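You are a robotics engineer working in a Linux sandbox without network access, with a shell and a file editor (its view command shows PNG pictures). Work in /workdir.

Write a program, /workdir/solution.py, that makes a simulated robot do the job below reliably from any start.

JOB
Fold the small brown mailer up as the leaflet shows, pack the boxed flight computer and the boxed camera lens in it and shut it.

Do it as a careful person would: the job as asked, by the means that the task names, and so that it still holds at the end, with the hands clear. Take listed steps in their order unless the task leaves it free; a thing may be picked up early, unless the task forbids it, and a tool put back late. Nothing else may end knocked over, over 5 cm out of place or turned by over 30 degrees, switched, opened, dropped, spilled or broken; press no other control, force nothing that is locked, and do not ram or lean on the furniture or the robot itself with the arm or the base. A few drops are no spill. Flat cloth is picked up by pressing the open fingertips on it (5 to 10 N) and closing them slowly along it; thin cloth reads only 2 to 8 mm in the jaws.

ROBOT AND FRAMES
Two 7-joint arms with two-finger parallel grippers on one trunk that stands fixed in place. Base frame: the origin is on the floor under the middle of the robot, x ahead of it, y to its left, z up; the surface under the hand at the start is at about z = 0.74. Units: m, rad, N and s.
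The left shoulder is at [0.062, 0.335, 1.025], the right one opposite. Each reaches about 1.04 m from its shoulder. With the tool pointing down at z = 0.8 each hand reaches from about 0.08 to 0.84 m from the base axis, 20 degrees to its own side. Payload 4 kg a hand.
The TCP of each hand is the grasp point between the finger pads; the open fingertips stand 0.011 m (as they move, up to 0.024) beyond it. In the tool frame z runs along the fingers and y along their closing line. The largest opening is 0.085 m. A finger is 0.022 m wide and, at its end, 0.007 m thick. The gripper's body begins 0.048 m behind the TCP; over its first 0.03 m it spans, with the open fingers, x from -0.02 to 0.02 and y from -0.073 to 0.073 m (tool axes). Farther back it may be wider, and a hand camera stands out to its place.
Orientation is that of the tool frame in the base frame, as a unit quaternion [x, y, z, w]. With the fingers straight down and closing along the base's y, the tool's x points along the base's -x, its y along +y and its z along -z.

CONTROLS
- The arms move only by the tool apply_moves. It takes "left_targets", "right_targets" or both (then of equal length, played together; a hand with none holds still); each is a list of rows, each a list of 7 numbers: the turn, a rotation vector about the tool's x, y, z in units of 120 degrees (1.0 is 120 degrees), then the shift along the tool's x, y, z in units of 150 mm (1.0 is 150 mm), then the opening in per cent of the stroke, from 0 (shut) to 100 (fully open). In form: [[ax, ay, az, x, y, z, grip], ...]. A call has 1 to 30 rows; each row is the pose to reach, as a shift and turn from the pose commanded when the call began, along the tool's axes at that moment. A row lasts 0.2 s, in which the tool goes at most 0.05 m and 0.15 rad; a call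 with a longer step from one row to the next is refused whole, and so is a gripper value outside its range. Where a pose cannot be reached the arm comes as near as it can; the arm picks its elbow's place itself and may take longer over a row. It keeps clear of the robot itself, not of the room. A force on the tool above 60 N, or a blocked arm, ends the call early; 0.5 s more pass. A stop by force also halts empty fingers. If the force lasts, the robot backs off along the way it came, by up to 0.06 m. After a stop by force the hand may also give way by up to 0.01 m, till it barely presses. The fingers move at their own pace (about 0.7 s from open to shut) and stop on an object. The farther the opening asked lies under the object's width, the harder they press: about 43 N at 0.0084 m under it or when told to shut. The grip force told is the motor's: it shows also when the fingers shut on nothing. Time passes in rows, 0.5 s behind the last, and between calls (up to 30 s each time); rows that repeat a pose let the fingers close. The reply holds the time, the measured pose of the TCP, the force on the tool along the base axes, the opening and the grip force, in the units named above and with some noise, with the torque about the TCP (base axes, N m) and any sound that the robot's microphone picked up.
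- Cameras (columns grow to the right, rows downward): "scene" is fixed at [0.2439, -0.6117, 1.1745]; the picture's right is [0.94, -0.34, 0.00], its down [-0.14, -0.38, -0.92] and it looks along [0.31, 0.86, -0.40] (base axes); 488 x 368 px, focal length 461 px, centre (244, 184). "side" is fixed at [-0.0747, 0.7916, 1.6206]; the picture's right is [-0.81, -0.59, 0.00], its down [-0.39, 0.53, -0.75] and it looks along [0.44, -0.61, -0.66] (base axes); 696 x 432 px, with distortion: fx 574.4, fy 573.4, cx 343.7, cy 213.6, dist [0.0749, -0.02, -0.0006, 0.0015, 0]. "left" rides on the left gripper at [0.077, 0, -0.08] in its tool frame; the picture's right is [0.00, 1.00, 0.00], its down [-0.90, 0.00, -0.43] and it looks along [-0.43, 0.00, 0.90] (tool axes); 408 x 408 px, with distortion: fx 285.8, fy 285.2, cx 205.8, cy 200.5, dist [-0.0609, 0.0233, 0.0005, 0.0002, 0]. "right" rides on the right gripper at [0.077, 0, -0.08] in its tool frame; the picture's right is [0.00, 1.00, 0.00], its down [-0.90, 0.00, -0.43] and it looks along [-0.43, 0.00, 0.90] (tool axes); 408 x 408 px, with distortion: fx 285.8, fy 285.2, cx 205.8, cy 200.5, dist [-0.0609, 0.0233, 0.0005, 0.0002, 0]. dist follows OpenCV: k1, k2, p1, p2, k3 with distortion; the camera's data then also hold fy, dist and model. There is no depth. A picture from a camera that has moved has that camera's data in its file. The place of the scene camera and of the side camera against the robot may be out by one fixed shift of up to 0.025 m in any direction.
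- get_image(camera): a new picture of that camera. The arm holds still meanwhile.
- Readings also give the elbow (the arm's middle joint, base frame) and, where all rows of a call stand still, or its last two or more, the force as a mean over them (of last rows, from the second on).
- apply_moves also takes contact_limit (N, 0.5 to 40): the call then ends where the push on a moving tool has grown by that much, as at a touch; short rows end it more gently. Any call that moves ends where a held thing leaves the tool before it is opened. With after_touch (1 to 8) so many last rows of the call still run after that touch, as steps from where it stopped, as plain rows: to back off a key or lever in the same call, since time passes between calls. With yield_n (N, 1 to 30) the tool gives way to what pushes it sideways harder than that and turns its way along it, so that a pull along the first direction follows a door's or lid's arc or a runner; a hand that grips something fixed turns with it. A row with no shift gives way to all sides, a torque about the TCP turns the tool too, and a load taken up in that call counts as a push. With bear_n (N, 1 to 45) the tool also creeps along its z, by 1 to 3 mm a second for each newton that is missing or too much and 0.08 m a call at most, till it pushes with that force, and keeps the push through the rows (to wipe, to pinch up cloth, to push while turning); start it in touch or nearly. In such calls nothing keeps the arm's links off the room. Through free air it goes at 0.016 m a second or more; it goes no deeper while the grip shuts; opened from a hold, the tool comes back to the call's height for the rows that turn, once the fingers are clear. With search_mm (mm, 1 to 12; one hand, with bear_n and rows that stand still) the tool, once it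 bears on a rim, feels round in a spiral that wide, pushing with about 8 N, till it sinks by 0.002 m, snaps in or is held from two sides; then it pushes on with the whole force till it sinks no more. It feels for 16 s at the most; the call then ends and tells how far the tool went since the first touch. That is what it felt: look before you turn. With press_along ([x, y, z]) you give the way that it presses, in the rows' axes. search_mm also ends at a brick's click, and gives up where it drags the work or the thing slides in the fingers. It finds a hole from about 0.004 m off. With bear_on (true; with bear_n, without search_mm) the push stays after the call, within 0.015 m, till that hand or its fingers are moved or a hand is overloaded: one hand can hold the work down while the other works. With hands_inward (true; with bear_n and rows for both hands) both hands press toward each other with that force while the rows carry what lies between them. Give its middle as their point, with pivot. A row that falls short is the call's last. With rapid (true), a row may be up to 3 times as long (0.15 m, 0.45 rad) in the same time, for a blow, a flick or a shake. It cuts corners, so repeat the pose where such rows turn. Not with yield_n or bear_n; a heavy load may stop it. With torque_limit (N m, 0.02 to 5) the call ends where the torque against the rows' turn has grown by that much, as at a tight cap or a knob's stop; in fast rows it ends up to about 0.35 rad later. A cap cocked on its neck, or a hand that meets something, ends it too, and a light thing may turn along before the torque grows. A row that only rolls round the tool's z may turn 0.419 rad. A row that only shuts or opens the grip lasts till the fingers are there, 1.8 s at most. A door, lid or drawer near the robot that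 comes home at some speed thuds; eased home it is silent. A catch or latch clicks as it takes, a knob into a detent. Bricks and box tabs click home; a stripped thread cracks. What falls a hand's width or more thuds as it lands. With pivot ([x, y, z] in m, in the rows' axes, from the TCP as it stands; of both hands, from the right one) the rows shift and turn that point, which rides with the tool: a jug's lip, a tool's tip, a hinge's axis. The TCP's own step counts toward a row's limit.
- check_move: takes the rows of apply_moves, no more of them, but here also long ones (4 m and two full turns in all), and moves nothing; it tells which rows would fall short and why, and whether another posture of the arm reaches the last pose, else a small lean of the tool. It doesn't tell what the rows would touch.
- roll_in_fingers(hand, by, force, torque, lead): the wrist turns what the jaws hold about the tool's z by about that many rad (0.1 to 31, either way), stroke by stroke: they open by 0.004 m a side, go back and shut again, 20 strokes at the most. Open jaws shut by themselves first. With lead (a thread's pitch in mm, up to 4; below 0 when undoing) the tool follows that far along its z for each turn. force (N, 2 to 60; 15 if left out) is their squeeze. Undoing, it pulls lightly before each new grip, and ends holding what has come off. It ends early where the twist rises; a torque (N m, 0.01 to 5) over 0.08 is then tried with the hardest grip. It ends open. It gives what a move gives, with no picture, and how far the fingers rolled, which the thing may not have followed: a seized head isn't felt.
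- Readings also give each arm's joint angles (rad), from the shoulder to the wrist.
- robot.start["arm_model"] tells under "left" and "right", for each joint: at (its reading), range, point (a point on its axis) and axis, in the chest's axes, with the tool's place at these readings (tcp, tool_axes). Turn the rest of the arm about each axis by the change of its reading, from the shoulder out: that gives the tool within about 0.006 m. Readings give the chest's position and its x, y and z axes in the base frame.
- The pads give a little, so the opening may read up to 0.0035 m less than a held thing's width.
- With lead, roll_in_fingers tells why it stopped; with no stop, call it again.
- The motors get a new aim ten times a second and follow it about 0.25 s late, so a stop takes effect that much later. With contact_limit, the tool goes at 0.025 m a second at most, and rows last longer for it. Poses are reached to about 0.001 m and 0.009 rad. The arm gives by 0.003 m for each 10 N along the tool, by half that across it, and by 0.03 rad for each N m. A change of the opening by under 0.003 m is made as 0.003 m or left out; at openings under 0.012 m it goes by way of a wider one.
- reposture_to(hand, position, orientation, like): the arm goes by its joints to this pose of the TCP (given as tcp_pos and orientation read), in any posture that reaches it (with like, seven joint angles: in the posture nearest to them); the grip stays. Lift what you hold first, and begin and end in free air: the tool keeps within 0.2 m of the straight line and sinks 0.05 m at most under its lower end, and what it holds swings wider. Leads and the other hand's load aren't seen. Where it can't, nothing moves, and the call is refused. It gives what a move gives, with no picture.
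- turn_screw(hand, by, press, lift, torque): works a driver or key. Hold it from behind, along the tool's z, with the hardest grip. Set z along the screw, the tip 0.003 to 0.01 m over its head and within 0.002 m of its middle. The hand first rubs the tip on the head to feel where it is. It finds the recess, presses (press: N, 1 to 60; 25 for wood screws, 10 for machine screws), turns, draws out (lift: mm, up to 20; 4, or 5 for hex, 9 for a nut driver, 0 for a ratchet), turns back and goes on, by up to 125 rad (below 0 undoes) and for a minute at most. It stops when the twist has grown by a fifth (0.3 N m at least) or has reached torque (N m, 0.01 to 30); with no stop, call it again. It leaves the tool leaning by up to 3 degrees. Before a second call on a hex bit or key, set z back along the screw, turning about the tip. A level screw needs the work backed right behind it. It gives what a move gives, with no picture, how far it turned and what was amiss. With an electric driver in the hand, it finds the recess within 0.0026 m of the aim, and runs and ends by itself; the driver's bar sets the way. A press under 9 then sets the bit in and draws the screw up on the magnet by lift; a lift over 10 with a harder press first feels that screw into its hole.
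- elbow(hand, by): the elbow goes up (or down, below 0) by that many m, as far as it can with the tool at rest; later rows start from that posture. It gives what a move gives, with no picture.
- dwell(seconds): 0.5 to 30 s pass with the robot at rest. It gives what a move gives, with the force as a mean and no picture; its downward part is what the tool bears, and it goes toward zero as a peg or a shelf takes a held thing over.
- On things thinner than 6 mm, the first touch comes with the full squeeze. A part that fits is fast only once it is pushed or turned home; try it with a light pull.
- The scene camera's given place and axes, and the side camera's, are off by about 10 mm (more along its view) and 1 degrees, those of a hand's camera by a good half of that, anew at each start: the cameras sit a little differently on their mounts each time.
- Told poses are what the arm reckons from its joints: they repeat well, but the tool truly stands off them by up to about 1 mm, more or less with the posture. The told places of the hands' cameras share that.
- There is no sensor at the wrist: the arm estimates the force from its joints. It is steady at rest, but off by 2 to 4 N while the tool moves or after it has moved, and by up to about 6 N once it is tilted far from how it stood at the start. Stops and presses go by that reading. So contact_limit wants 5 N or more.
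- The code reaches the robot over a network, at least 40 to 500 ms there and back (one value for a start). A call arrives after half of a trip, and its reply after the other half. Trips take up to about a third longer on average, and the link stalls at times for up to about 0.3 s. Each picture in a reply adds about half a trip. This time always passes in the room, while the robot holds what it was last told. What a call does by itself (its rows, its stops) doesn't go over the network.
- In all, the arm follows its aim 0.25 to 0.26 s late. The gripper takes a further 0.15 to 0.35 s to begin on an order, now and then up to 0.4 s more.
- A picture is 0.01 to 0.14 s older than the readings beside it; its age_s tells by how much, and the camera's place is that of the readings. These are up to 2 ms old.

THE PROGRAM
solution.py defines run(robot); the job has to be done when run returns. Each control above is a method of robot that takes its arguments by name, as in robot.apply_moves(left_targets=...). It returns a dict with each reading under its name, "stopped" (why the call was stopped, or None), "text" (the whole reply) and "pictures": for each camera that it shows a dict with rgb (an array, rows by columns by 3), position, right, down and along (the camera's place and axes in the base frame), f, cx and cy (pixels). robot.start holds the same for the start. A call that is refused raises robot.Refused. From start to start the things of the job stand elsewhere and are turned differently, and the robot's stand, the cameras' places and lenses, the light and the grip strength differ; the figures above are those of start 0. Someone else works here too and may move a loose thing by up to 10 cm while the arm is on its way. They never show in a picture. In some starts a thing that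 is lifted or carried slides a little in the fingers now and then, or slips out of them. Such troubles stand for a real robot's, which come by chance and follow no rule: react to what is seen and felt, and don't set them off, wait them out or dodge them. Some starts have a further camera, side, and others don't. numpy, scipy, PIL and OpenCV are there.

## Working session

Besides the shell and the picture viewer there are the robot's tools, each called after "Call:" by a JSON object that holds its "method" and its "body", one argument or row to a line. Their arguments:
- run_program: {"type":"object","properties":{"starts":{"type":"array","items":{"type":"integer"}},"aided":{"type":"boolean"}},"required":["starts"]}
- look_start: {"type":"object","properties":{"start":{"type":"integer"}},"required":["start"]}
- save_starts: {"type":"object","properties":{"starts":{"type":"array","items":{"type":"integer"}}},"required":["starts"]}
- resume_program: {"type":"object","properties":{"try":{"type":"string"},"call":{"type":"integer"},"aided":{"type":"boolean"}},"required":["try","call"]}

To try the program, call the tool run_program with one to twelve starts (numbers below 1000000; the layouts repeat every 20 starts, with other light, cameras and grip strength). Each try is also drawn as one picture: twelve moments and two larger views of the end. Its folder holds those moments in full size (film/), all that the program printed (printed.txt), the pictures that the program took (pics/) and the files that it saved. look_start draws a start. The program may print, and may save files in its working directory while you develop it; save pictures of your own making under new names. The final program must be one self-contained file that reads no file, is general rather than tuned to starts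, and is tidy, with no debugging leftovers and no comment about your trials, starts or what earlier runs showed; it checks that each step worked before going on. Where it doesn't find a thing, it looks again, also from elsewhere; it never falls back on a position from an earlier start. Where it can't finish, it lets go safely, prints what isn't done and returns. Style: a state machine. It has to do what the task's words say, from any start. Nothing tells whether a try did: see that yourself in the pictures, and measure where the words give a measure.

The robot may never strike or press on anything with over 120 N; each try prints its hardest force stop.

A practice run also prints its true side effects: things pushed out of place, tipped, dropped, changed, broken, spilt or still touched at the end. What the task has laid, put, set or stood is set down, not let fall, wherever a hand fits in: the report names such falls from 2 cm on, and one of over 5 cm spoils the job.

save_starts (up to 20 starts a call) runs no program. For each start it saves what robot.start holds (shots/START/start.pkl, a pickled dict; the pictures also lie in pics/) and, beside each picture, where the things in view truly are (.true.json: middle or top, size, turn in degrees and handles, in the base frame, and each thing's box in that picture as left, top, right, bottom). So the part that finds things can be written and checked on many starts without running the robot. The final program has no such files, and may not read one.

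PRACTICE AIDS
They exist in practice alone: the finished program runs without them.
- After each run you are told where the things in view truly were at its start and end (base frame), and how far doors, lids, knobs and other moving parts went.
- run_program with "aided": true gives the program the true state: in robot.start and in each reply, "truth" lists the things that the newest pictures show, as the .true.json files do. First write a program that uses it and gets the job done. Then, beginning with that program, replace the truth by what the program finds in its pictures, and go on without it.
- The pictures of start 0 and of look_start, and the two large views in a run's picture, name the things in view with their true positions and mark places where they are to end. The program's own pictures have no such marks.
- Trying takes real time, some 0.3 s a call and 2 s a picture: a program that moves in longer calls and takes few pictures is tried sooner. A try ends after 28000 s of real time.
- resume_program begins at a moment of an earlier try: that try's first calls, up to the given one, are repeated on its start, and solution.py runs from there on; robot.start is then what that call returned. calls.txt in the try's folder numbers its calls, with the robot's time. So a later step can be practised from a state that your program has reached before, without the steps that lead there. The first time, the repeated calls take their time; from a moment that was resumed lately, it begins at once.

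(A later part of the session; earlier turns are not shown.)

View /tmp/v_side.png

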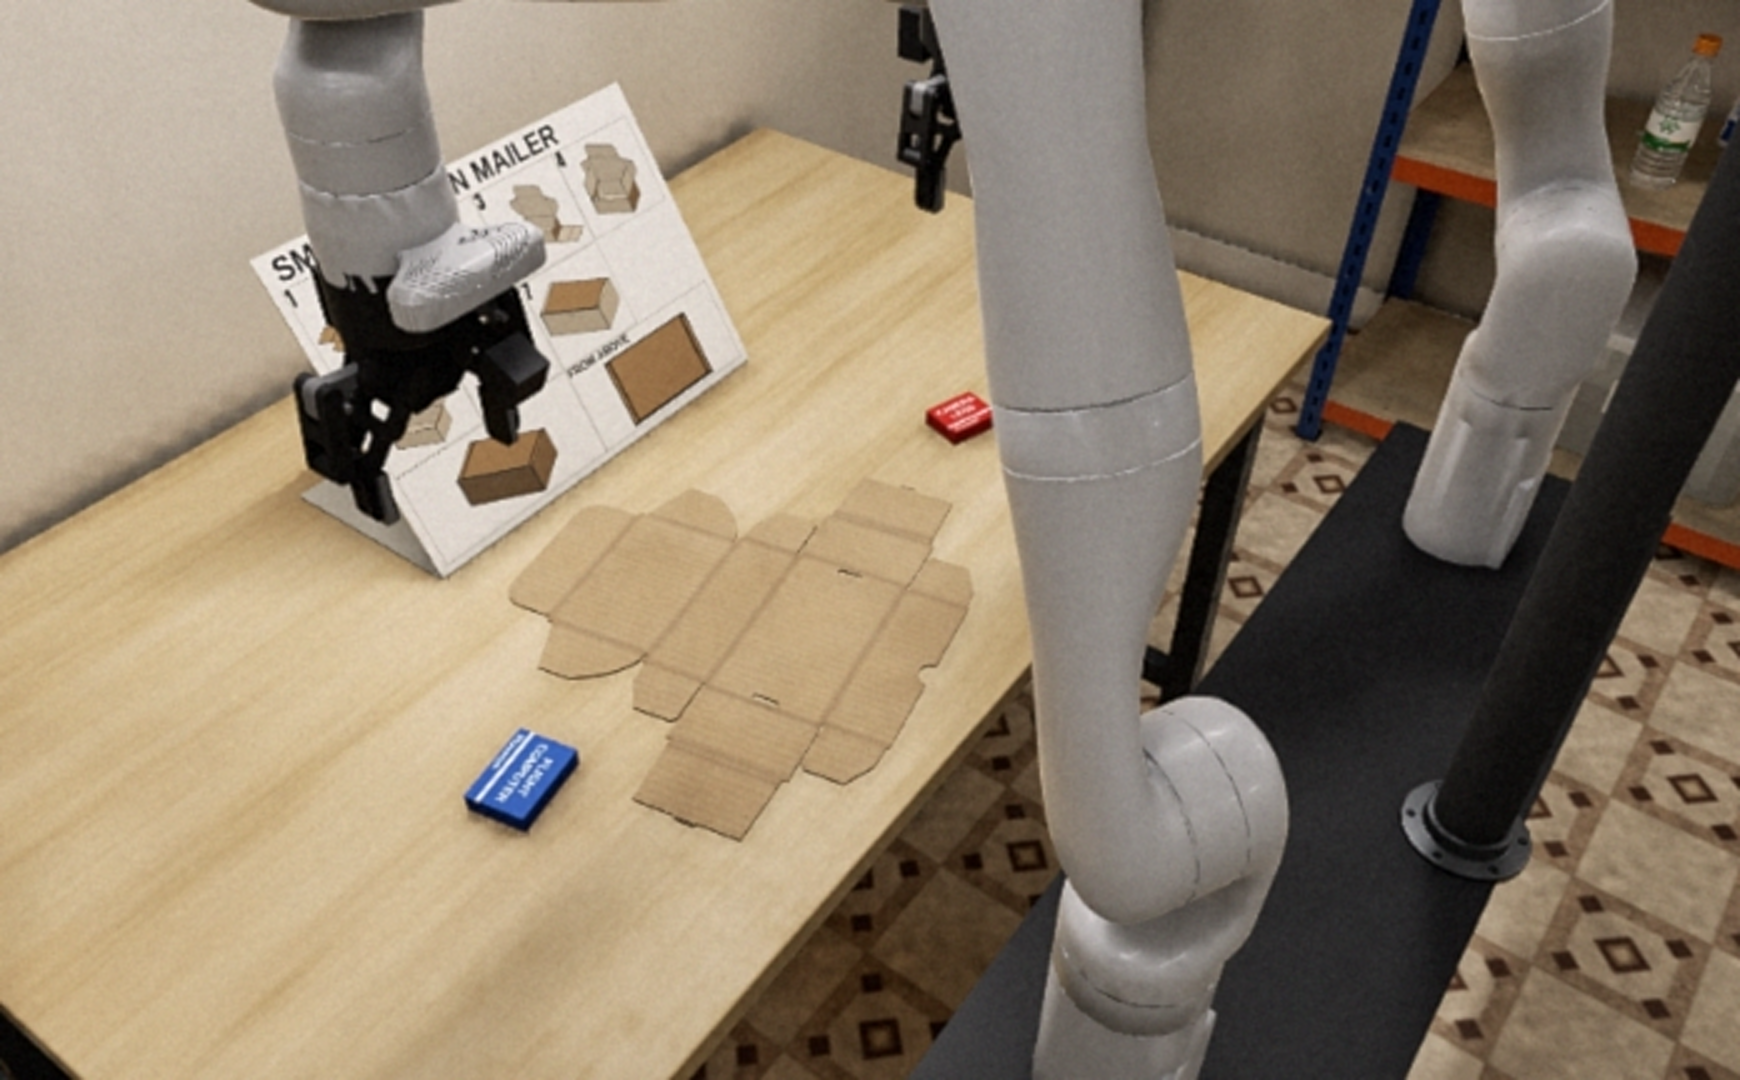

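View /tmp/v_scene.png

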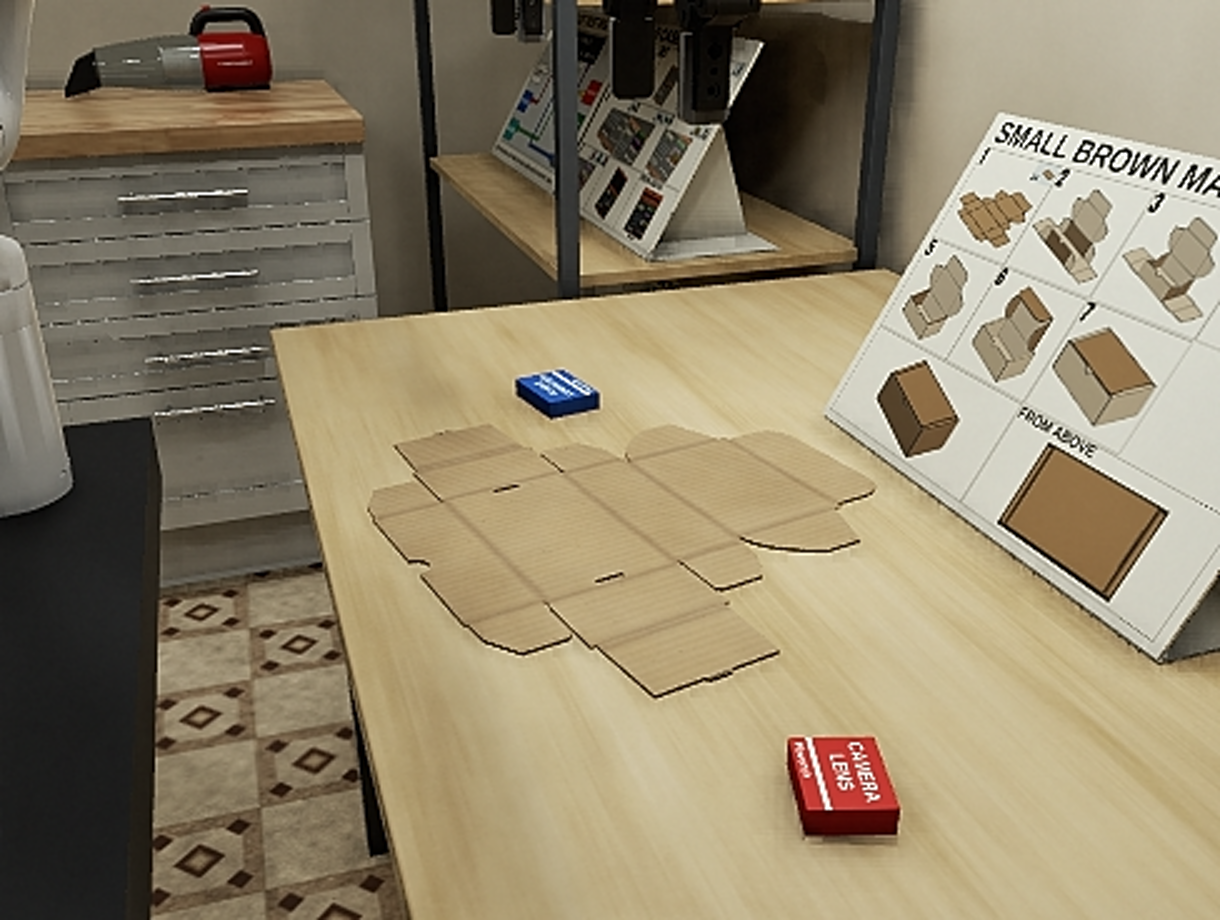

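View /tmp/all_side.png

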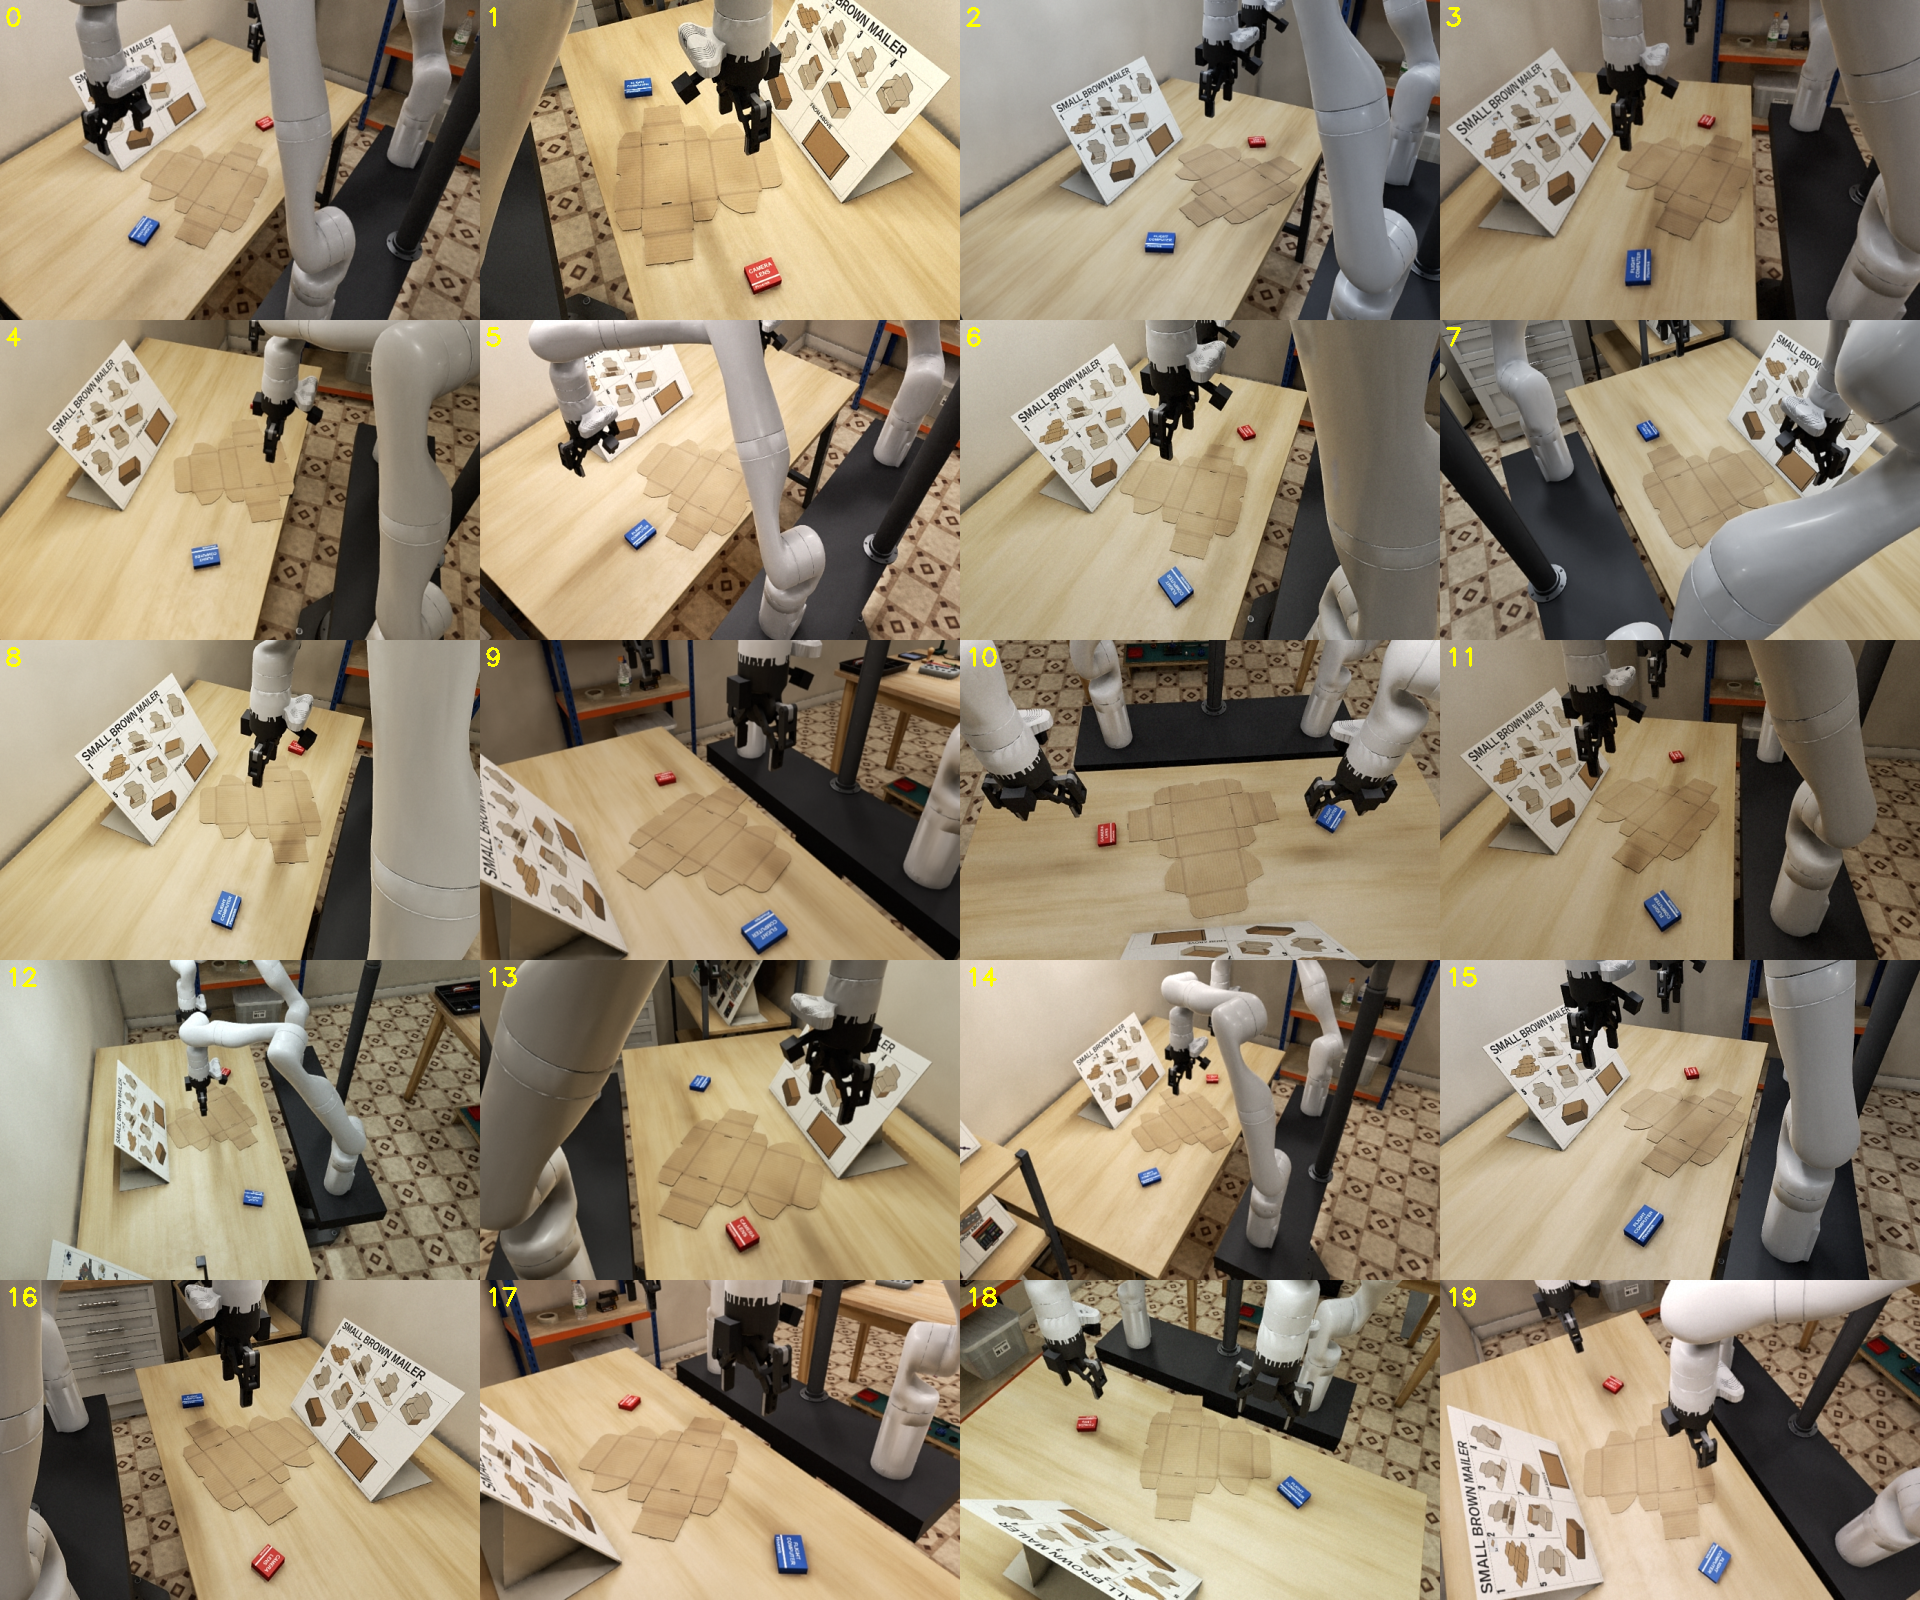

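```bash
mkdir -p /workdir/dev && cd /workdir && cat > dev/lib0.py <<'E'
import numpy as np, cv2, json, pickle, time
from scipy.spatial.transform import Rotation as Rot, Slerp
DOWN=np.array([[-1,0,0],[0,1,0],[0,0,-1.]])
def Rz(a): return Rot.from_rotvec([0,0,a]).as_matrix()
def Rv(v): return Rot.from_rotvec(np.asarray(v,float)).as_matrix()
def unit(v): v=np.asarray(v,float); return v/np.linalg.norm(v)
class Bot:
    def __init__(s,robot):
        s.r=robot; s.last=robot.start; s.cmd={}; s.grip={}
        for h in('left','right'):
            s.sync(h); s.grip[h]=min(100,s.last[h+'_grip_width']/0.085*100)
    def meas(s,h): return np.array(s.last[h+'_tcp_pos'],float),Rot.from_quat(s.last[h+'_orientation']).as_matrix()
    def sync(s,h): s.cmd[h]=s.meas(h)
    def row(s,h,p,R,g):
        p0,R0=s.cmd[h]
        return [*(Rot.from_matrix(R0.T@R).as_rotvec()/np.radians(120)),*(R0.T@(p-p0)/0.15),float(np.clip(g,0,100))]
    def play(s,paths,**kw):
        n=max(len(v) for v in paths.values())
        paths={h:v+[v[-1]]*(n-len(v)) for h,v in paths.items()}
        for i in range(0,n,30):
            a={h+'_targets':[s.row(h,*w) for w in v[i:i+30]] for h,v in paths.items()}
            s.last=s.r.apply_moves(**a,**kw)
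            for h,v in paths.items():
                w=v[i:i+30][-1]; s.cmd[h]=(w[0],w[1]); s.grip[h]=w[2]
            if s.last['stopped']:
                print('STOP',s.last['stopped'])
                for h in paths: s.sync(h)
                break
        return s.last
    def line(s,a,b,g,step=0.04,turn=0.13):
        n=int(max(1,np.ceil(np.linalg.norm(b[0]-a[0])/step),np.ceil(Rot.from_matrix(a[1].T@b[1]).magnitude()/turn)))
        rv=Rot.from_matrix(a[1].T@b[1]).as_rotvec()
        return [(a[0]+(b[0]-a[0])*k/n,a[1]@Rv(rv*k/n),g) for k in range(1,n+1)]
    def go(s,h,p,R=None,g=None,step=0.04,**kw):
        R=s.cmd[h][1] if R is None else R; g=s.grip[h] if g is None else g
        return s.play({h:s.line(s.cmd[h],(np.array(p,float),R),g,step)},**kw)
    def shot(s,cam,name=None):
        o=s.r.get_image(camera=cam); pic=o['pictures'][cam]
        if name: pickle.dump(pic,open(name+'.pkl','wb'))
        return pic
E
cat > dev/exp1.py <<'E'
def run(robot):
    b=Bot(robot)
    print(robot.start.get('truth'))
    print([m for m in dir(robot) if not m.startswith('_')])
    t=time.time()
    o=b.go('left',[0.45,0.45,1.1])
    print(o['text'],list(o.keys()),list(o['pictures'].keys()),time.time()-t)
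    # straight-down camera over the blank
    R=DOWN@Rv([0,np.radians(25.5),0])
    for i,(c,z) in enumerate([((0.50,0.12),1.2),((0.45,0.05),0.98),((0.43,0.2),0.98),((0.58,0.07),0.98),((0.56,0.22),0.98)]):
        p=np.array([*c,z])-R@[0.077,0,-0.08]
        o=b.go('right',p,R); print(o['right_tcp_pos'],p)
        b.shot('right',f'top{i}')
    R=Rv([0,np.radians(-30),0])@DOWN
    for i,(y,z,x) in enumerate([(0.12,1.08,0.55),(0.0,1.05,0.68),(0.1,1.05,0.68),(0.2,1.05,0.68),(0.3,1.05,0.68)]):
        p=np.array([x,y,z])-R@[0.077,0,-0.08]
        o=b.go('right',p,R); print(o['right_tcp_pos'],p)
        b.shot('right',f'leaf{i}')
    print(time.time()-t)
E
cat dev/lib0.py dev/exp1.py > solution.py
python3 - <<'E'
import pickle,cv2,numpy as np
s=pickle.load(open('shots/0/start.pkl','rb'))
E
```

```text
(no output)
```

Call:
{"method": "run_program", "body": {
  "starts": [0],
  "aided": true
}}

```text
start 0: the program ran to its end; ended at 24 s after 21 calls; force stops 0; side effects: none; picture: runs/002_start0/film.png
truly, at the start (base frame, m): small brown mailer middle [0.451, 0.124, 0.741], turned -78.0 degrees; boxed flight computer middle [0.529, 0.378, 0.748], turned 101.0 degrees; small brown mailer inside top [0.455, 0.125, 0.743], turned -78.0 degrees; boxed camera lens middle [0.509, -0.201, 0.748], turned -108.0 degrees; small brown mailer right inner wall middle [0.488, -0.055, 0.741], turned to -0.0 degrees (shut 90.0, open 0.0); small brown mailer right wall top middle [0.481, -0.023, 0.741], turned to -0.0 degrees (shut 90.0, open 0.0); small brown mailer right outer wall middle [0.475, 0.009, 0.741], turned to -0.0 degrees (shut 90.0, open 0.0); small brown mailer right front ear middle [0.395, 0.003, 0.741], turned to -0.0 degrees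 (shut 90.0, open 0.0); small brown mailer left inner wall middle [0.415, 0.303, 0.741], turned to -0.0 degrees (shut 90.0, open 0.0); small brown mailer left wall top middle [0.421, 0.272, 0.741], turned to -0.0 degrees (shut 90.0, open 0.0); small brown mailer left back ear middle [0.508, 0.245, 0.741], turned to 0.0 degrees (shut 90.0, open 0.0); small brown mailer right back ear middle [0.551, 0.035, 0.741], turned to 0.0 degrees (shut 90.0, open 0.0); small brown mailer left lid wing middle [0.589, 0.253, 0.741], turned to 0.0 degrees (shut 90.0, open 0.0); small brown mailer left outer wall middle [0.428, 0.24, 0.741], turned to -0.0 degrees (shut 90.0, open 0.0); small brown mailer front wall middle [0.372, 0.108, 0.741], turned to 0.0 degrees (shut 90.0, open 0.0); small brown mailer right lid wing middle [0.628, 0.06, 0.741], turned to 0.0 degrees (shut 90.0, open 0.0)
truly, at the end (base frame, m): small brown mailer middle [0.451, 0.124, 0.741], turned -78.0 degrees; boxed flight computer middle [0.529, 0.378, 0.748], turned 101.0 degrees; small brown mailer inside top [0.455, 0.125, 0.743], turned -78.0 degrees; boxed camera lens middle [0.509, -0.201, 0.748], turned -108.0 degrees; mailer leaflet middle [0.845, 0.05, 0.873], turned -90.0 degrees; small brown mailer tuck flap middle [0.683, 0.171, 0.741], turned to -0.0 degrees (shut 90.0, open 0.0); small brown mailer right lid wing middle [0.628, 0.06, 0.741], turned to 0.0 degrees (shut 90.0, open 0.0); small brown mailer lid middle [0.609, 0.156, 0.741], turned to -0.0 degrees (shut 90.0, open 0.0); small brown mailer left inner wall middle [0.415, 0.303, 0.741], turned to -0.0 degrees (shut 90.0, open 0.0); small brown mailer right back ear middle [0.551, 0.035, 0.741], turned to 0.0 degrees (shut 90.0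, open 0.0); small brown mailer left wall top middle [0.421, 0.272, 0.741], turned to -0.0 degrees (shut 90.0, open 0.0); small brown mailer left lid wing middle [0.589, 0.253, 0.741], turned to 0.0 degrees (shut 90.0, open 0.0); small brown mailer back wall middle [0.531, 0.141, 0.741], turned to -0.0 degrees (shut 90.0, open 0.0); small brown mailer left outer wall middle [0.428, 0.24, 0.741], turned to -0.0 degrees (shut 90.0, open 0.0); small brown mailer left back ear middle [0.508, 0.245, 0.741], turned to 0.0 degrees (shut 90.0, open 0.0); small brown mailer left front ear middle [0.352, 0.214, 0.741], turned to -0.0 degrees (shut 90.0, open 0.0)
truly, parts that move: small brown mailer right inner wall turns from 90 (shut) to 0 (open) degrees: -0 at the start, -0 to -0 on the way, -0 at the end; small brown mailer right wall top turns from 90 (shut) to 0 (open) degrees: -0 at the start, -0 to -0 on the way, -0 at the end; small brown mailer right outer wall turns from 90 (shut) to 0 (open) degrees: -0 at the start, -0 to -0 on the way, -0 at the end; small brown mailer right front ear turns from 90 (shut) to 0 (open) degrees: -0 at the start, -0 to -0 on the way, -0 at the end; small brown mailer left inner wall turns from 90 (shut) to 0 (open) degrees: -0 at the start, -0 to -0 on the way, -0 at the end; small brown mailer left wall top turns from 90 (shut) to 0 (open) degrees: -0 at the start, -0 to -0 on the way, -0 at the end; small brown mailer left back ear turns from 90 (shut) to 0 (open) degrees: 0 at the start, 0 to 0 on the way, 0 at the end; small brown mailer right back ear turns from 90 (shut) to 0 (open) degrees: 0 at the start, 0 to 0 on the way, 0 at the end
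0, 0.0]}, {'name': 'small brown mailer left outer wall', 'centre': [0.428, 0.24, 0.741], 'moves': 'turns', 'axis': [0.98, 0.2, 0.0], 'pivot': [0.434, 0.211, 0.741], 'now': -0.0, 'shut_open': [90.0, 0.0]}, {'name': 'small brown mailer front wall', 'centre': [0.372, 0.108, 0.741], 'moves': 'turns', 'axis': [-0.2, 0.98, 0.0], 'pivot': [0.401, 0.114, 0.741], 'now': 0.0, 'shut_open': [90.0, 0.0]}, {'name': 'small brown mailer right lid wing', 'centre': [0.628, 0.06, 0.741], 'handles': [[0.642, 0.042, 0.741]], 'moves': 'turns', 'axis': [-0.98, -0.2, 0.0], 'pivot': [0.622, 0.081, 0.741], 'now': 0.0, 'shut_open': [90.0, 0.0]}]
['Refused', 'start']
clock: 1.1
left_tcp_pos: [0.4502, 0.4504, 1.1005]
left_orientation: [0.0, 1.0, -0.001, 0.002]
left_force: [1.3, -1.1, 0.0]
left_moment: [0.11, 0.04, 0.05]
left_grip_width: 0.0851
left_grasp_force: 0.1
left_joint angles: [0.426, 0.307, 1.023, 1.449, -0.265, 1.529, -2.555]
left_elbow: [0.1839, 0.283, 1.4241]
right_tcp_pos: [0.4522, -0.0805, 1.081]
right_orientation: [0.0, 1.0, 0.0, -0.001]
right_force: [-0.1, 0.0, 0.4]
right_moment: [-0.04, -0.05, 0.03]
right_grip_width: 0.0851
right_grasp_force: 0.0
right_joint angles: [0.361, 0.391, -0.319, 1.276, 0.12, 1.494, 2.475]
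right_elbow: [0.21, -0.2789, 1.415]
left joints allow a turn about the tool's z of: [5.934, -1.222]
chest position: [0.0002, 0.0, 1.0245]
chest axes: [[1.0, 0.0, -0.0001], [0.0, 1.0, -0.0001], [0.0001, 0.0001, 1.0]] ['stopped', 'text', 'clock', 'left_tcp_pos', 'left_orientation', 'left_force', 'left_moment', 'left_grip_width', 'left_grasp_force', 'left_joint angles', 'left_elbow', 'right_tcp_pos', 'right_orientation', 'right_force', 'right_moment', 'right_grip_width', 'right_grasp_force', 'right_joint angles', 'right_elbow', "left joints allow a turn about the tool's z of", 'chest position', 'chest axes', 'truth', 'pictures'] [] 0.6086678504943848
[0.4962, 0.0276, 1.0875] [0.53505818 0.12       1.09464382]
[0.493, -0.0417, 0.8624] [0.48505818 0.05       0.87464382]
[0.4738, 0.109, 0.8579] [0.46505818 0.2        0.87464382]
[0.6193, -0.0227, 0.8887] [0.61505818 0.07       0.87464382]
[0.6143, 0.0204, 0.8876] [0.59505818 0.22       0.87464382]
[0.637, -0.0819, 1.0699] [0.65668396 0.12       1.04921797]
[0.7714, -0.2006, 1.0678] [0.78668396 0.         1.01921797]
[0.7712, -0.1016, 1.0678] [0.78668396 0.1        1.01921797]
[0.7709, -0.0011, 1.0678] [0.78668396 0.2        1.01921797]
[0.7716, 0.0983, 1.0696] [0.78668396 0.3        1.01921797]
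20.275619983673096
```

```bash
cd /workdir; ls -R runs/002_start0 | head -80; cat runs/002_start0/calls.txt | cut -c1-300
```

```text
runs/002_start0:
calls.txt
film
film.png
leaf0.pkl
leaf1.pkl
leaf2.pkl
leaf3.pkl
leaf4.pkl
pics
printed.txt
solution.py
top0.pkl
top1.pkl
top2.pkl
top3.pkl
top4.pkl

runs/002_start0/film:
00_0s.png
01_0s.png
02_6s.png
03_6s.png
04_12s.png
05_12s.png
06_18s.png
07_18s.png
08_24s.png
09_24s.png
10_24s.png
11_24s.png

runs/002_start0/pics:
000_left.json
000_left.png
000_right.json
000_right.png
000_scene.json
000_scene.png
000_side.json
000_side.png
003_right.json
003_right.png
006_right.json
006_right.png
008_right.json
008_right.png
010_right.json
010_right.png
013_right.json
013_right.png
015_right.json
015_right.png
018_right.json
018_right.png
020_right.json
020_right.png
022_right.json
022_right.png
025_right.json
025_right.png
1 1.1 s apply_moves
2 3.1 s apply_moves
3 3.4 s get_image
4 5.6 s apply_moves
5 5.9 s get_image
6 7.7 s apply_moves
7 7.9 s get_image
8 9.9 s apply_moves
9 10.1 s get_image
10 11.9 s apply_moves
11 12.4 s get_image
12 15.6 s apply_moves
13 16.0 s get_image
14 17.9 s apply_moves
15 18.2 s get_image
16 19.7 s apply_moves
17 20.1 s get_image
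18 21.9 s apply_moves
19 22.1 s get_image
20 23.7 s apply_moves
21 24.1 s get_image
```

View /workdir/runs/002_start0/film.png

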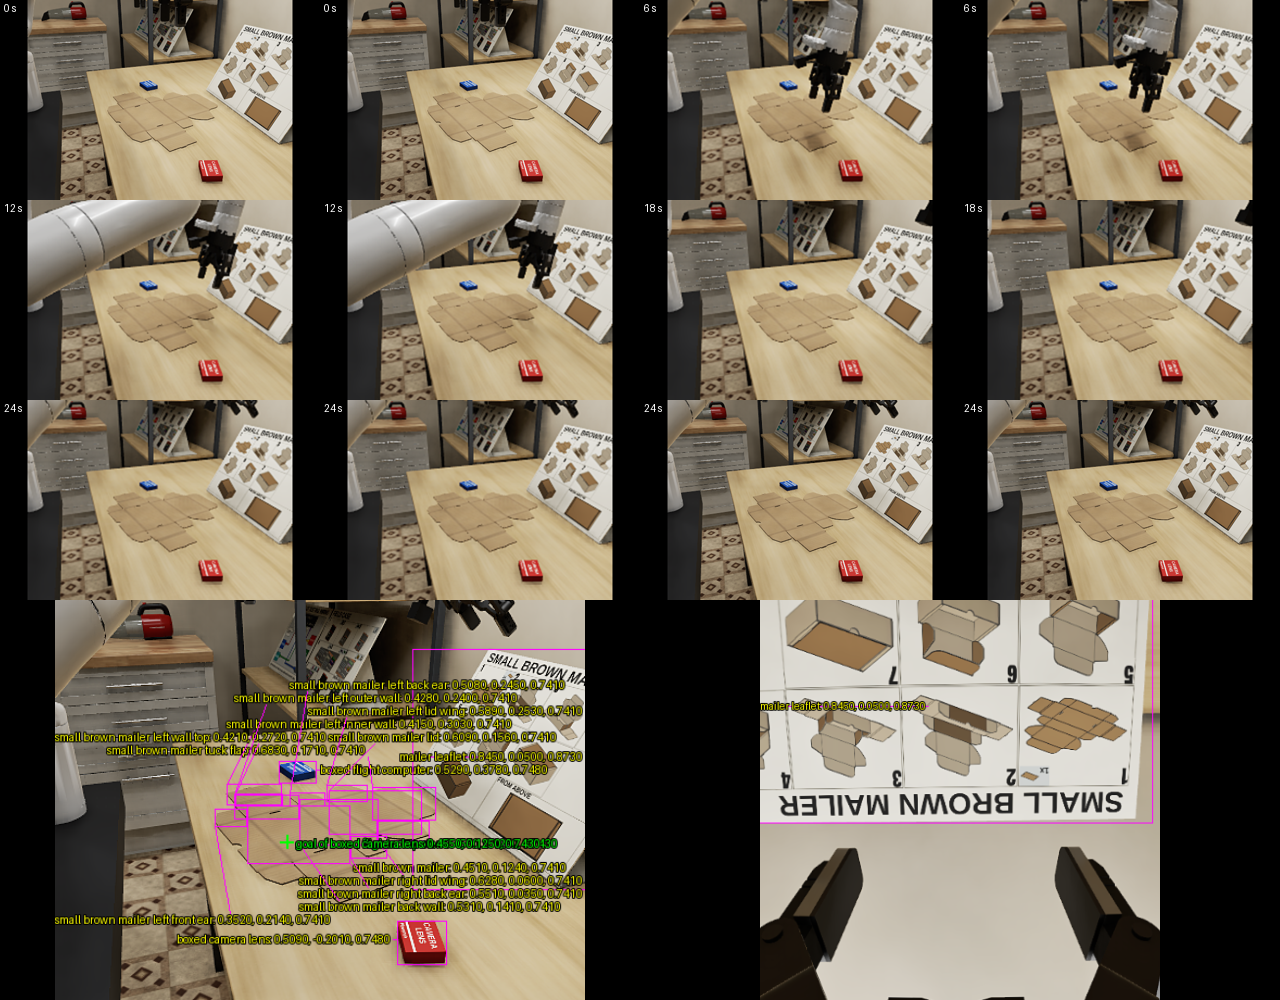

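```bash
cd /workdir; python3 -c "
import pickle,cv2,numpy as np
L=[pickle.load(open(f'runs/002_start0/leaf{i}.pkl','rb')) for i in range(5)]
print([ (l['position'],l['along']) for l in L])
cv2.imwrite('/tmp/a.png',np.hstack([cv2.resize(L[i]['rgb'][::-1,::-1,::-1][130:],None,fx=2.3,fy=2.3,interpolation=cv2.INTER_CUBIC) for i in (4,2)]))
L=[pickle.load(open(f'runs/002_start0/top{i}.pkl','rb')) for i in range(5)]
print([ (l['position'],l['along']) for l in L])
cv2.imwrite('/tmp/b.png',np.hstack([cv2.resize(L[i]['rgb'][::-1,::-1,::-1],None,fx=1.5,fy=1.5,interpolation=cv2.INTER_CUBIC) for i in (0,2,4)]))
"
```

```text
[(array([ 0.5278, -0.0798,  1.0777]), array([ 9.25e-01, -9.00e-04, -3.80e-01])), (array([ 0.6608, -0.2   ,  1.0745]), array([ 0.9245, -0.0011, -0.381 ])), (array([ 0.6601, -0.0998,  1.0753]), array([ 9.249e-01, -9.000e-04, -3.803e-01])), (array([0.6604, 0.    , 1.0756]), array([ 0.9249, -0.0016, -0.3802])), (array([0.6609, 0.1003, 1.076 ]), array([ 0.9249, -0.0013, -0.3802]))]
[(array([0.4403, 0.0281, 1.1821]), array([ 0.2102,  0.0022, -0.9776])), (array([ 0.437 , -0.0411,  0.9567]), array([ 0.2095,  0.002 , -0.9778])), (array([0.4171, 0.1097, 0.9519]), array([ 2.092e-01,  6.000e-04, -9.779e-01])), (array([ 0.5641, -0.0222,  0.9834]), array([ 0.2101,  0.0025, -0.9777])), (array([0.5581, 0.0208, 0.9822]), array([ 0.211 ,  0.0025, -0.9775]))]
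```

View /tmp/a.png

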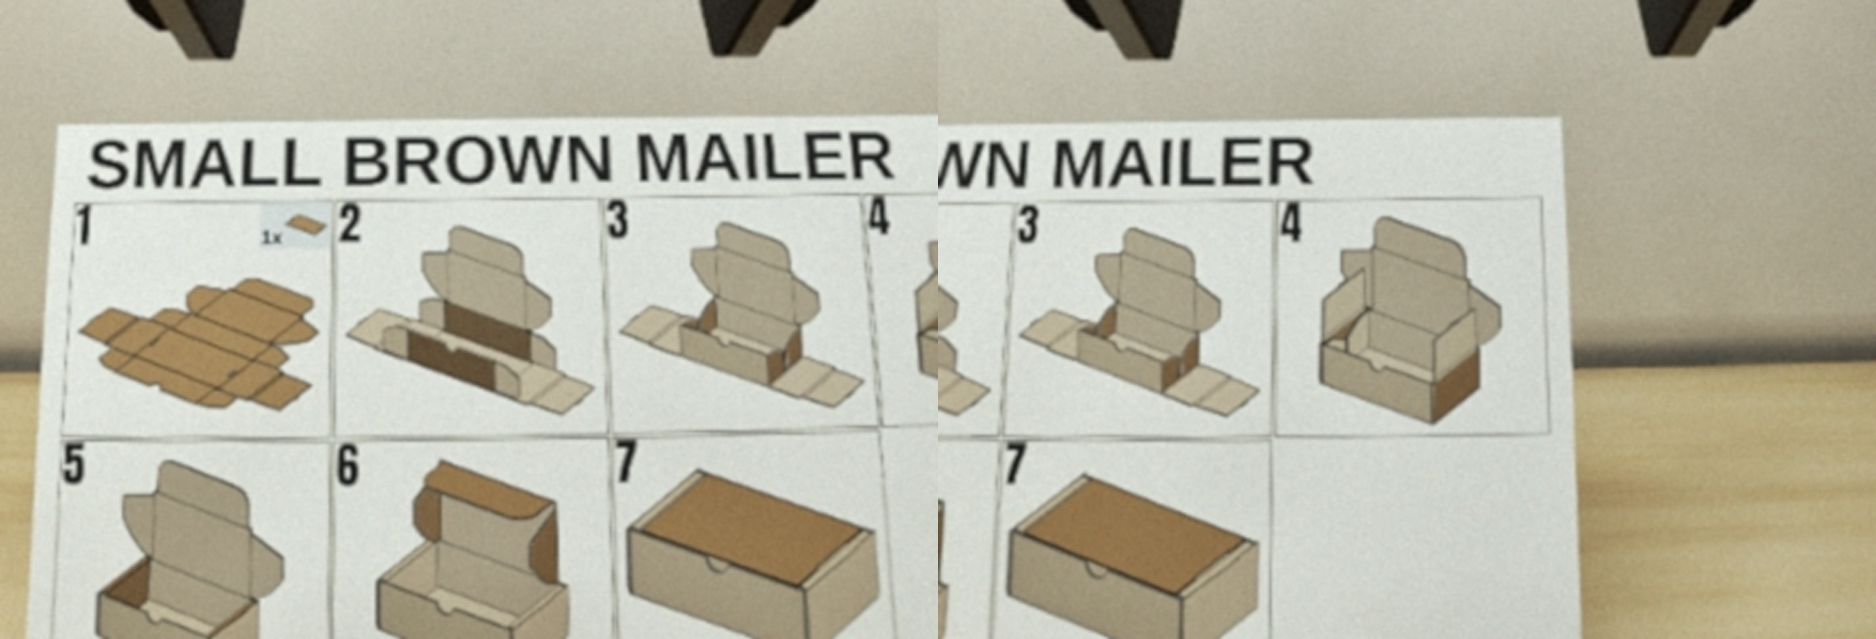

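View /tmp/b.png

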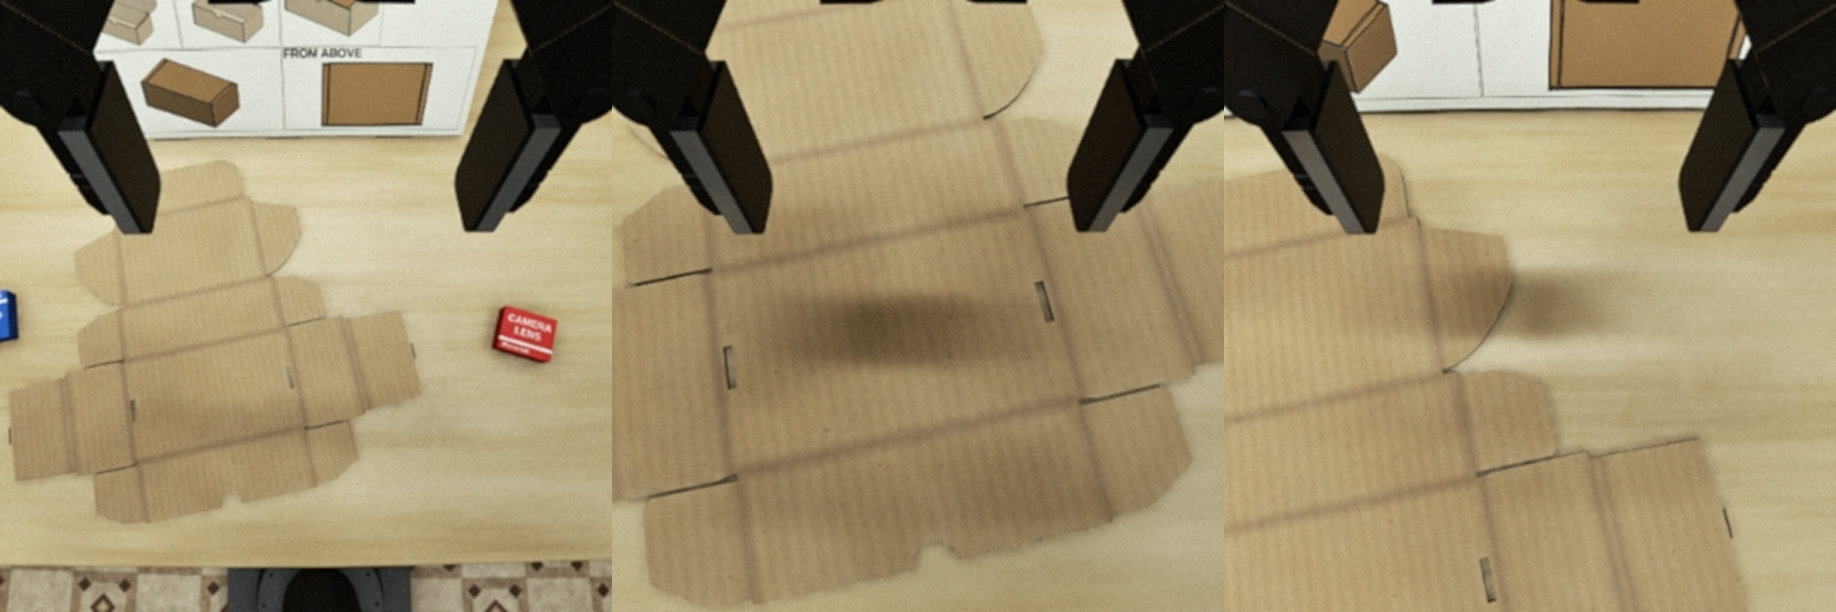

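```bash
cd /workdir; cat > dev/geo.py <<'E'
import json,pickle,numpy as np,collections
acc=collections.defaultdict(list)
for i in range(20):
    T={}
    for c in ['left','right','scene','side']:
        try:
            for t in json.load(open(f'shots/{i}/pics/000_{c}.true.json'))['things']: T[t['name'].replace('small brown mailer','').strip()]=t
        except FileNotFoundError: pass
    c=np.array(T['']['centre'][:2])
    d=np.array(T['left inner wall']['centre'][:2])-T['right inner wall']['centre'][:2] if 'left inner wall' in T and 'right inner wall' in T else None
    if d is None: a=np.radians(T['']['yaw']+180); v=np.array([np.cos(a),np.sin(a)])
    else: v=d/np.linalg.norm(d)
    u=np.array([v[1],-v[0]]); M=np.array([u,v])
    for n,t in T.items():
        if 'pivot' in t:
            h=t.get('handles',[[np.nan]*3])[0]
            acc[n].append([*(M@(t['centre'][:2]-c)),*(M@(t['pivot'][:2]-c)),*(M@(h[:2]-c))])
for n in sorted(acc): print(f'{n:20s}',len(acc[n]),np.round(np.mean(acc[n],0)*1000,1))
E
python3 dev/geo.py; MUJOCO_GL=osmesa python3 -c "
import mujoco
m=mujoco.MjModel.from_xml_string('<mujoco/>'); r=mujoco.Renderer(m,100,100); print('ok')" 2>&1 | tail -1;  MUJOCO_GL=egl python3 -c "
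import mujoco
m=mujoco.MjModel.from_xml_string('<mujoco/>'); r=mujoco.Renderer(m,100,100); print('ok')" 2>&1 | tail -1
```

```text
back wall            16 [81.3 -0.1 51.4  0.   nan  nan]
front wall           9 [-80.6   0.2 -51.3   0.    nan   nan]
left back ear        16 [ 79.7 107.3  82.   84.8  75.8 124.4]
left front ear       12 [-79.5 107.6 -81.6  85.1 -75.5 124.4]
left inner wall      17 [1.000e-01 1.829e+02 0.000e+00 1.540e+02 2.000e-01 2.042e+02]
left lid wing        13 [160.7  98.4 158.8  77.1 170.8 119.1]
left outer wall      20 [2.000e-01 1.181e+02 1.000e-01 8.820e+01       nan       nan]
left wall top        18 [1.000e-01 1.509e+02 0.000e+00 1.473e+02       nan       nan]
lid                  16 [160.6  -0.2 110.6  -0.    nan   nan]
right back ear       17 [  79.5 -107.4   81.8  -84.9   75.7 -124.4]
right front ear      8 [ -79.5 -107.3  -81.6  -84.6  -75.7 -124.2]
right inner wall     17 [ 1.000e-01 -1.828e+02  1.000e-01 -1.540e+02  1.000e-01 -2.043e+02]
right lid wing       14 [ 160.6  -98.6  158.7  -77.2  170.7 -119.1]
right outer wall     16 [  -0.  -118.     0.2  -88.1    nan    nan]
right wall top       18 [-1.000e-01 -1.508e+02  0.000e+00 -1.474e+02        nan        nan]
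tuck flap            11 [ 2.361e+02 -4.000e-01  2.101e+02 -1.000e-01  2.543e+02 -2.000e-01]
AttributeError: 'NoneType' object has no attribute 'glGetError'
AttributeError: 'NoneType' object has no attribute 'eglQueryString'
```

```bash
cd /workdir && cat > dev/lib0.py <<'E'
import numpy as np, cv2, json, pickle, time
from scipy.spatial.transform import Rotation as Rot
DOWN=np.array([[-1,0,0],[0,1,0],[0,0,-1.]])
rad=np.radians
def Rz(a): return Rot.from_rotvec([0,0,a]).as_matrix()
def Rv(v): return Rot.from_rotvec(np.asarray(v,float)).as_matrix()
def unit(v): v=np.asarray(v,float); return v/np.linalg.norm(v)
def frame(z,x):
    z=unit(z); x=unit(np.asarray(x,float)-z*(z@np.asarray(x,float))); return np.column_stack([x,np.cross(z,x),z])
class Bot:
    def __init__(s,robot):
        s.r=robot; s.last=robot.start; s.cmd={}; s.grip={}; s.T={}
        for h in('left','right'):
            s.sync(h); s.grip[h]=min(100,s.last[h+'_grip_width']/0.085*100)
        s.take(robot.start)
    def take(s,o):
        s.last=o
        for t in o.get('truth') or []: s.T[t['name'].replace('small brown mailer','').strip()]=dict(t,clock=o['clock'])
        return o
    def ang(s): return {''.join(w[0] for w in n.split()):t['now'] for n,t in s.T.items() if 'now' in t and t['clock']==s.last['clock'] and abs(t['now'])>0.5}
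    def meas(s,h): return np.array(s.last[h+'_tcp_pos'],float),Rot.from_quat(s.last[h+'_orientation']).as_matrix()
    def sync(s,h): s.cmd[h]=s.meas(h)
    def row(s,h,p,R,g):
        p0,R0=s.cmd[h]
        return [*(Rot.from_matrix(R0.T@R).as_rotvec()/np.radians(120)),*(R0.T@(p-p0)/0.15),float(np.clip(g,0,100))]
    def extra(s):
        return ' | '.join(l for l in s.last['text'].split('\n') if not l.startswith(('left_','right_','chest','clock','truth')) and 'joints allow' not in l)
    def play(s,paths,**kw):
        n=max(len(v) for v in paths.values())
        paths={h:v+[v[-1]]*(n-len(v)) for h,v in paths.items()}
        for i in range(0,n,30):
            a={h+'_targets':[s.row(h,*w) for w in v[i:i+30]] for h,v in paths.items()}
            s.take(s.r.apply_moves(**a,**kw))
            if s.extra(): print('   >>',s.extra()[:400])
            for h,v in paths.items():
                w=v[i:i+30][-1]; s.cmd[h]=(w[0],w[1]); s.grip[h]=w[2]
                e=s.meas(h)[0]-w[0]
                if np.linalg.norm(e)>0.006 or 'bear_n' in kw:
                    print('   off',h,np.round(e*1000,1),s.last[h+'_joint angles']); s.sync(h)
            if s.last['stopped']:
                for h in paths: s.sync(h)
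                break
        return s.last
    def line(s,a,b,g,step=0.04,turn=0.13):
        n=int(max(1,np.ceil(np.linalg.norm(b[0]-a[0])/step),np.ceil(Rot.from_matrix(a[1].T@b[1]).magnitude()/turn)))
        rv=Rot.from_matrix(a[1].T@b[1]).as_rotvec()
        return [(a[0]+(b[0]-a[0])*k/n,a[1]@Rv(rv*k/n),g) for k in range(1,n+1)]
    def go(s,h,p,R=None,g=None,step=0.04,**kw):
        R=s.cmd[h][1] if R is None else R; g=s.grip[h] if g is None else g
        return s.play({h:s.line(s.cmd[h],(np.array(p,float),R),g,step)},**kw)
    def shot(s,cam,name=None):
        o=s.take(s.r.get_image(camera=cam)); pic=o['pictures'][cam]
        if name: pickle.dump(pic,open(name+'.pkl','wb'))
        return pic
    def box(s):
        T=s.T; c=np.array(T['']['centre'],float); c[2]=0.74
        d=np.array(T['left outer wall']['pivot'])-T['right outer wall']['pivot']; d[2]=0
        v=unit(d); return c,np.column_stack([[v[1],-v[0],0],v,[0,0,1]])
E
cat > dev/exp2.py <<'E'
def run(robot):
    b=Bot(robot)
    b.shot('side')
    c,M=b.box(); W=lambda u,v,z:c+M@np.array([u,v,z])/1000
    def st(tag,h='right'):
        print(f"{tag:14s} t={b.last['clock']}",np.round(M.T@(b.meas(h)[0]-c)*1000,1),'F',np.round(M.T@b.last[h+'_force'],1),b.ang(),b.T['']['centre'],b.T['']['yaw'],b.T['']['tilt'])
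    t=rad(25)
    RL=M@frame([0,-np.sin(t),-np.cos(t)],[-1,0,0]); RR=M@frame([0,np.sin(t),-np.cos(t)],[-1,0,0])
    b.go('right',W(-125,-90,120),RR,0)
    b.go('left',W(20,60,60),RL,0)
    b.go('left',W(20,60,0),step=0.004,contact_limit=6); st('left touch','left')
    b.play({'left':[(*b.cmd['left'],0)]*5},bear_n=15,bear_on=True,press_along=list(RL.T@[0,0,-1])); st('left bear','left')
    b.go('right',W(-130,-50,45))
    b.go('right',W(-130,-50,0),step=0.004,contact_limit=6); st('right touch')
    z0=(b.meas('right')[0][2]-0.74)*1000+0.5
    b.go('right',W(-130,-50,z0)); st('up')
    for u in range(-124,-116,1):
        b.go('right',W(u,-50,z0)); st(f'u {u}')
    b.shot('scene','a'); b.shot('right','b')
    for dz in (3,6,10,15,20):
        b.go('right',W(-117+58-np.sqrt(58**2-dz**2),-50,z0+dz),step=0.003); st(f'dz {dz}')
    b.shot('scene','c'); b.shot('right','d')
E
cat dev/lib0.py dev/exp2.py > solution.py
```

```text
(no output)
```

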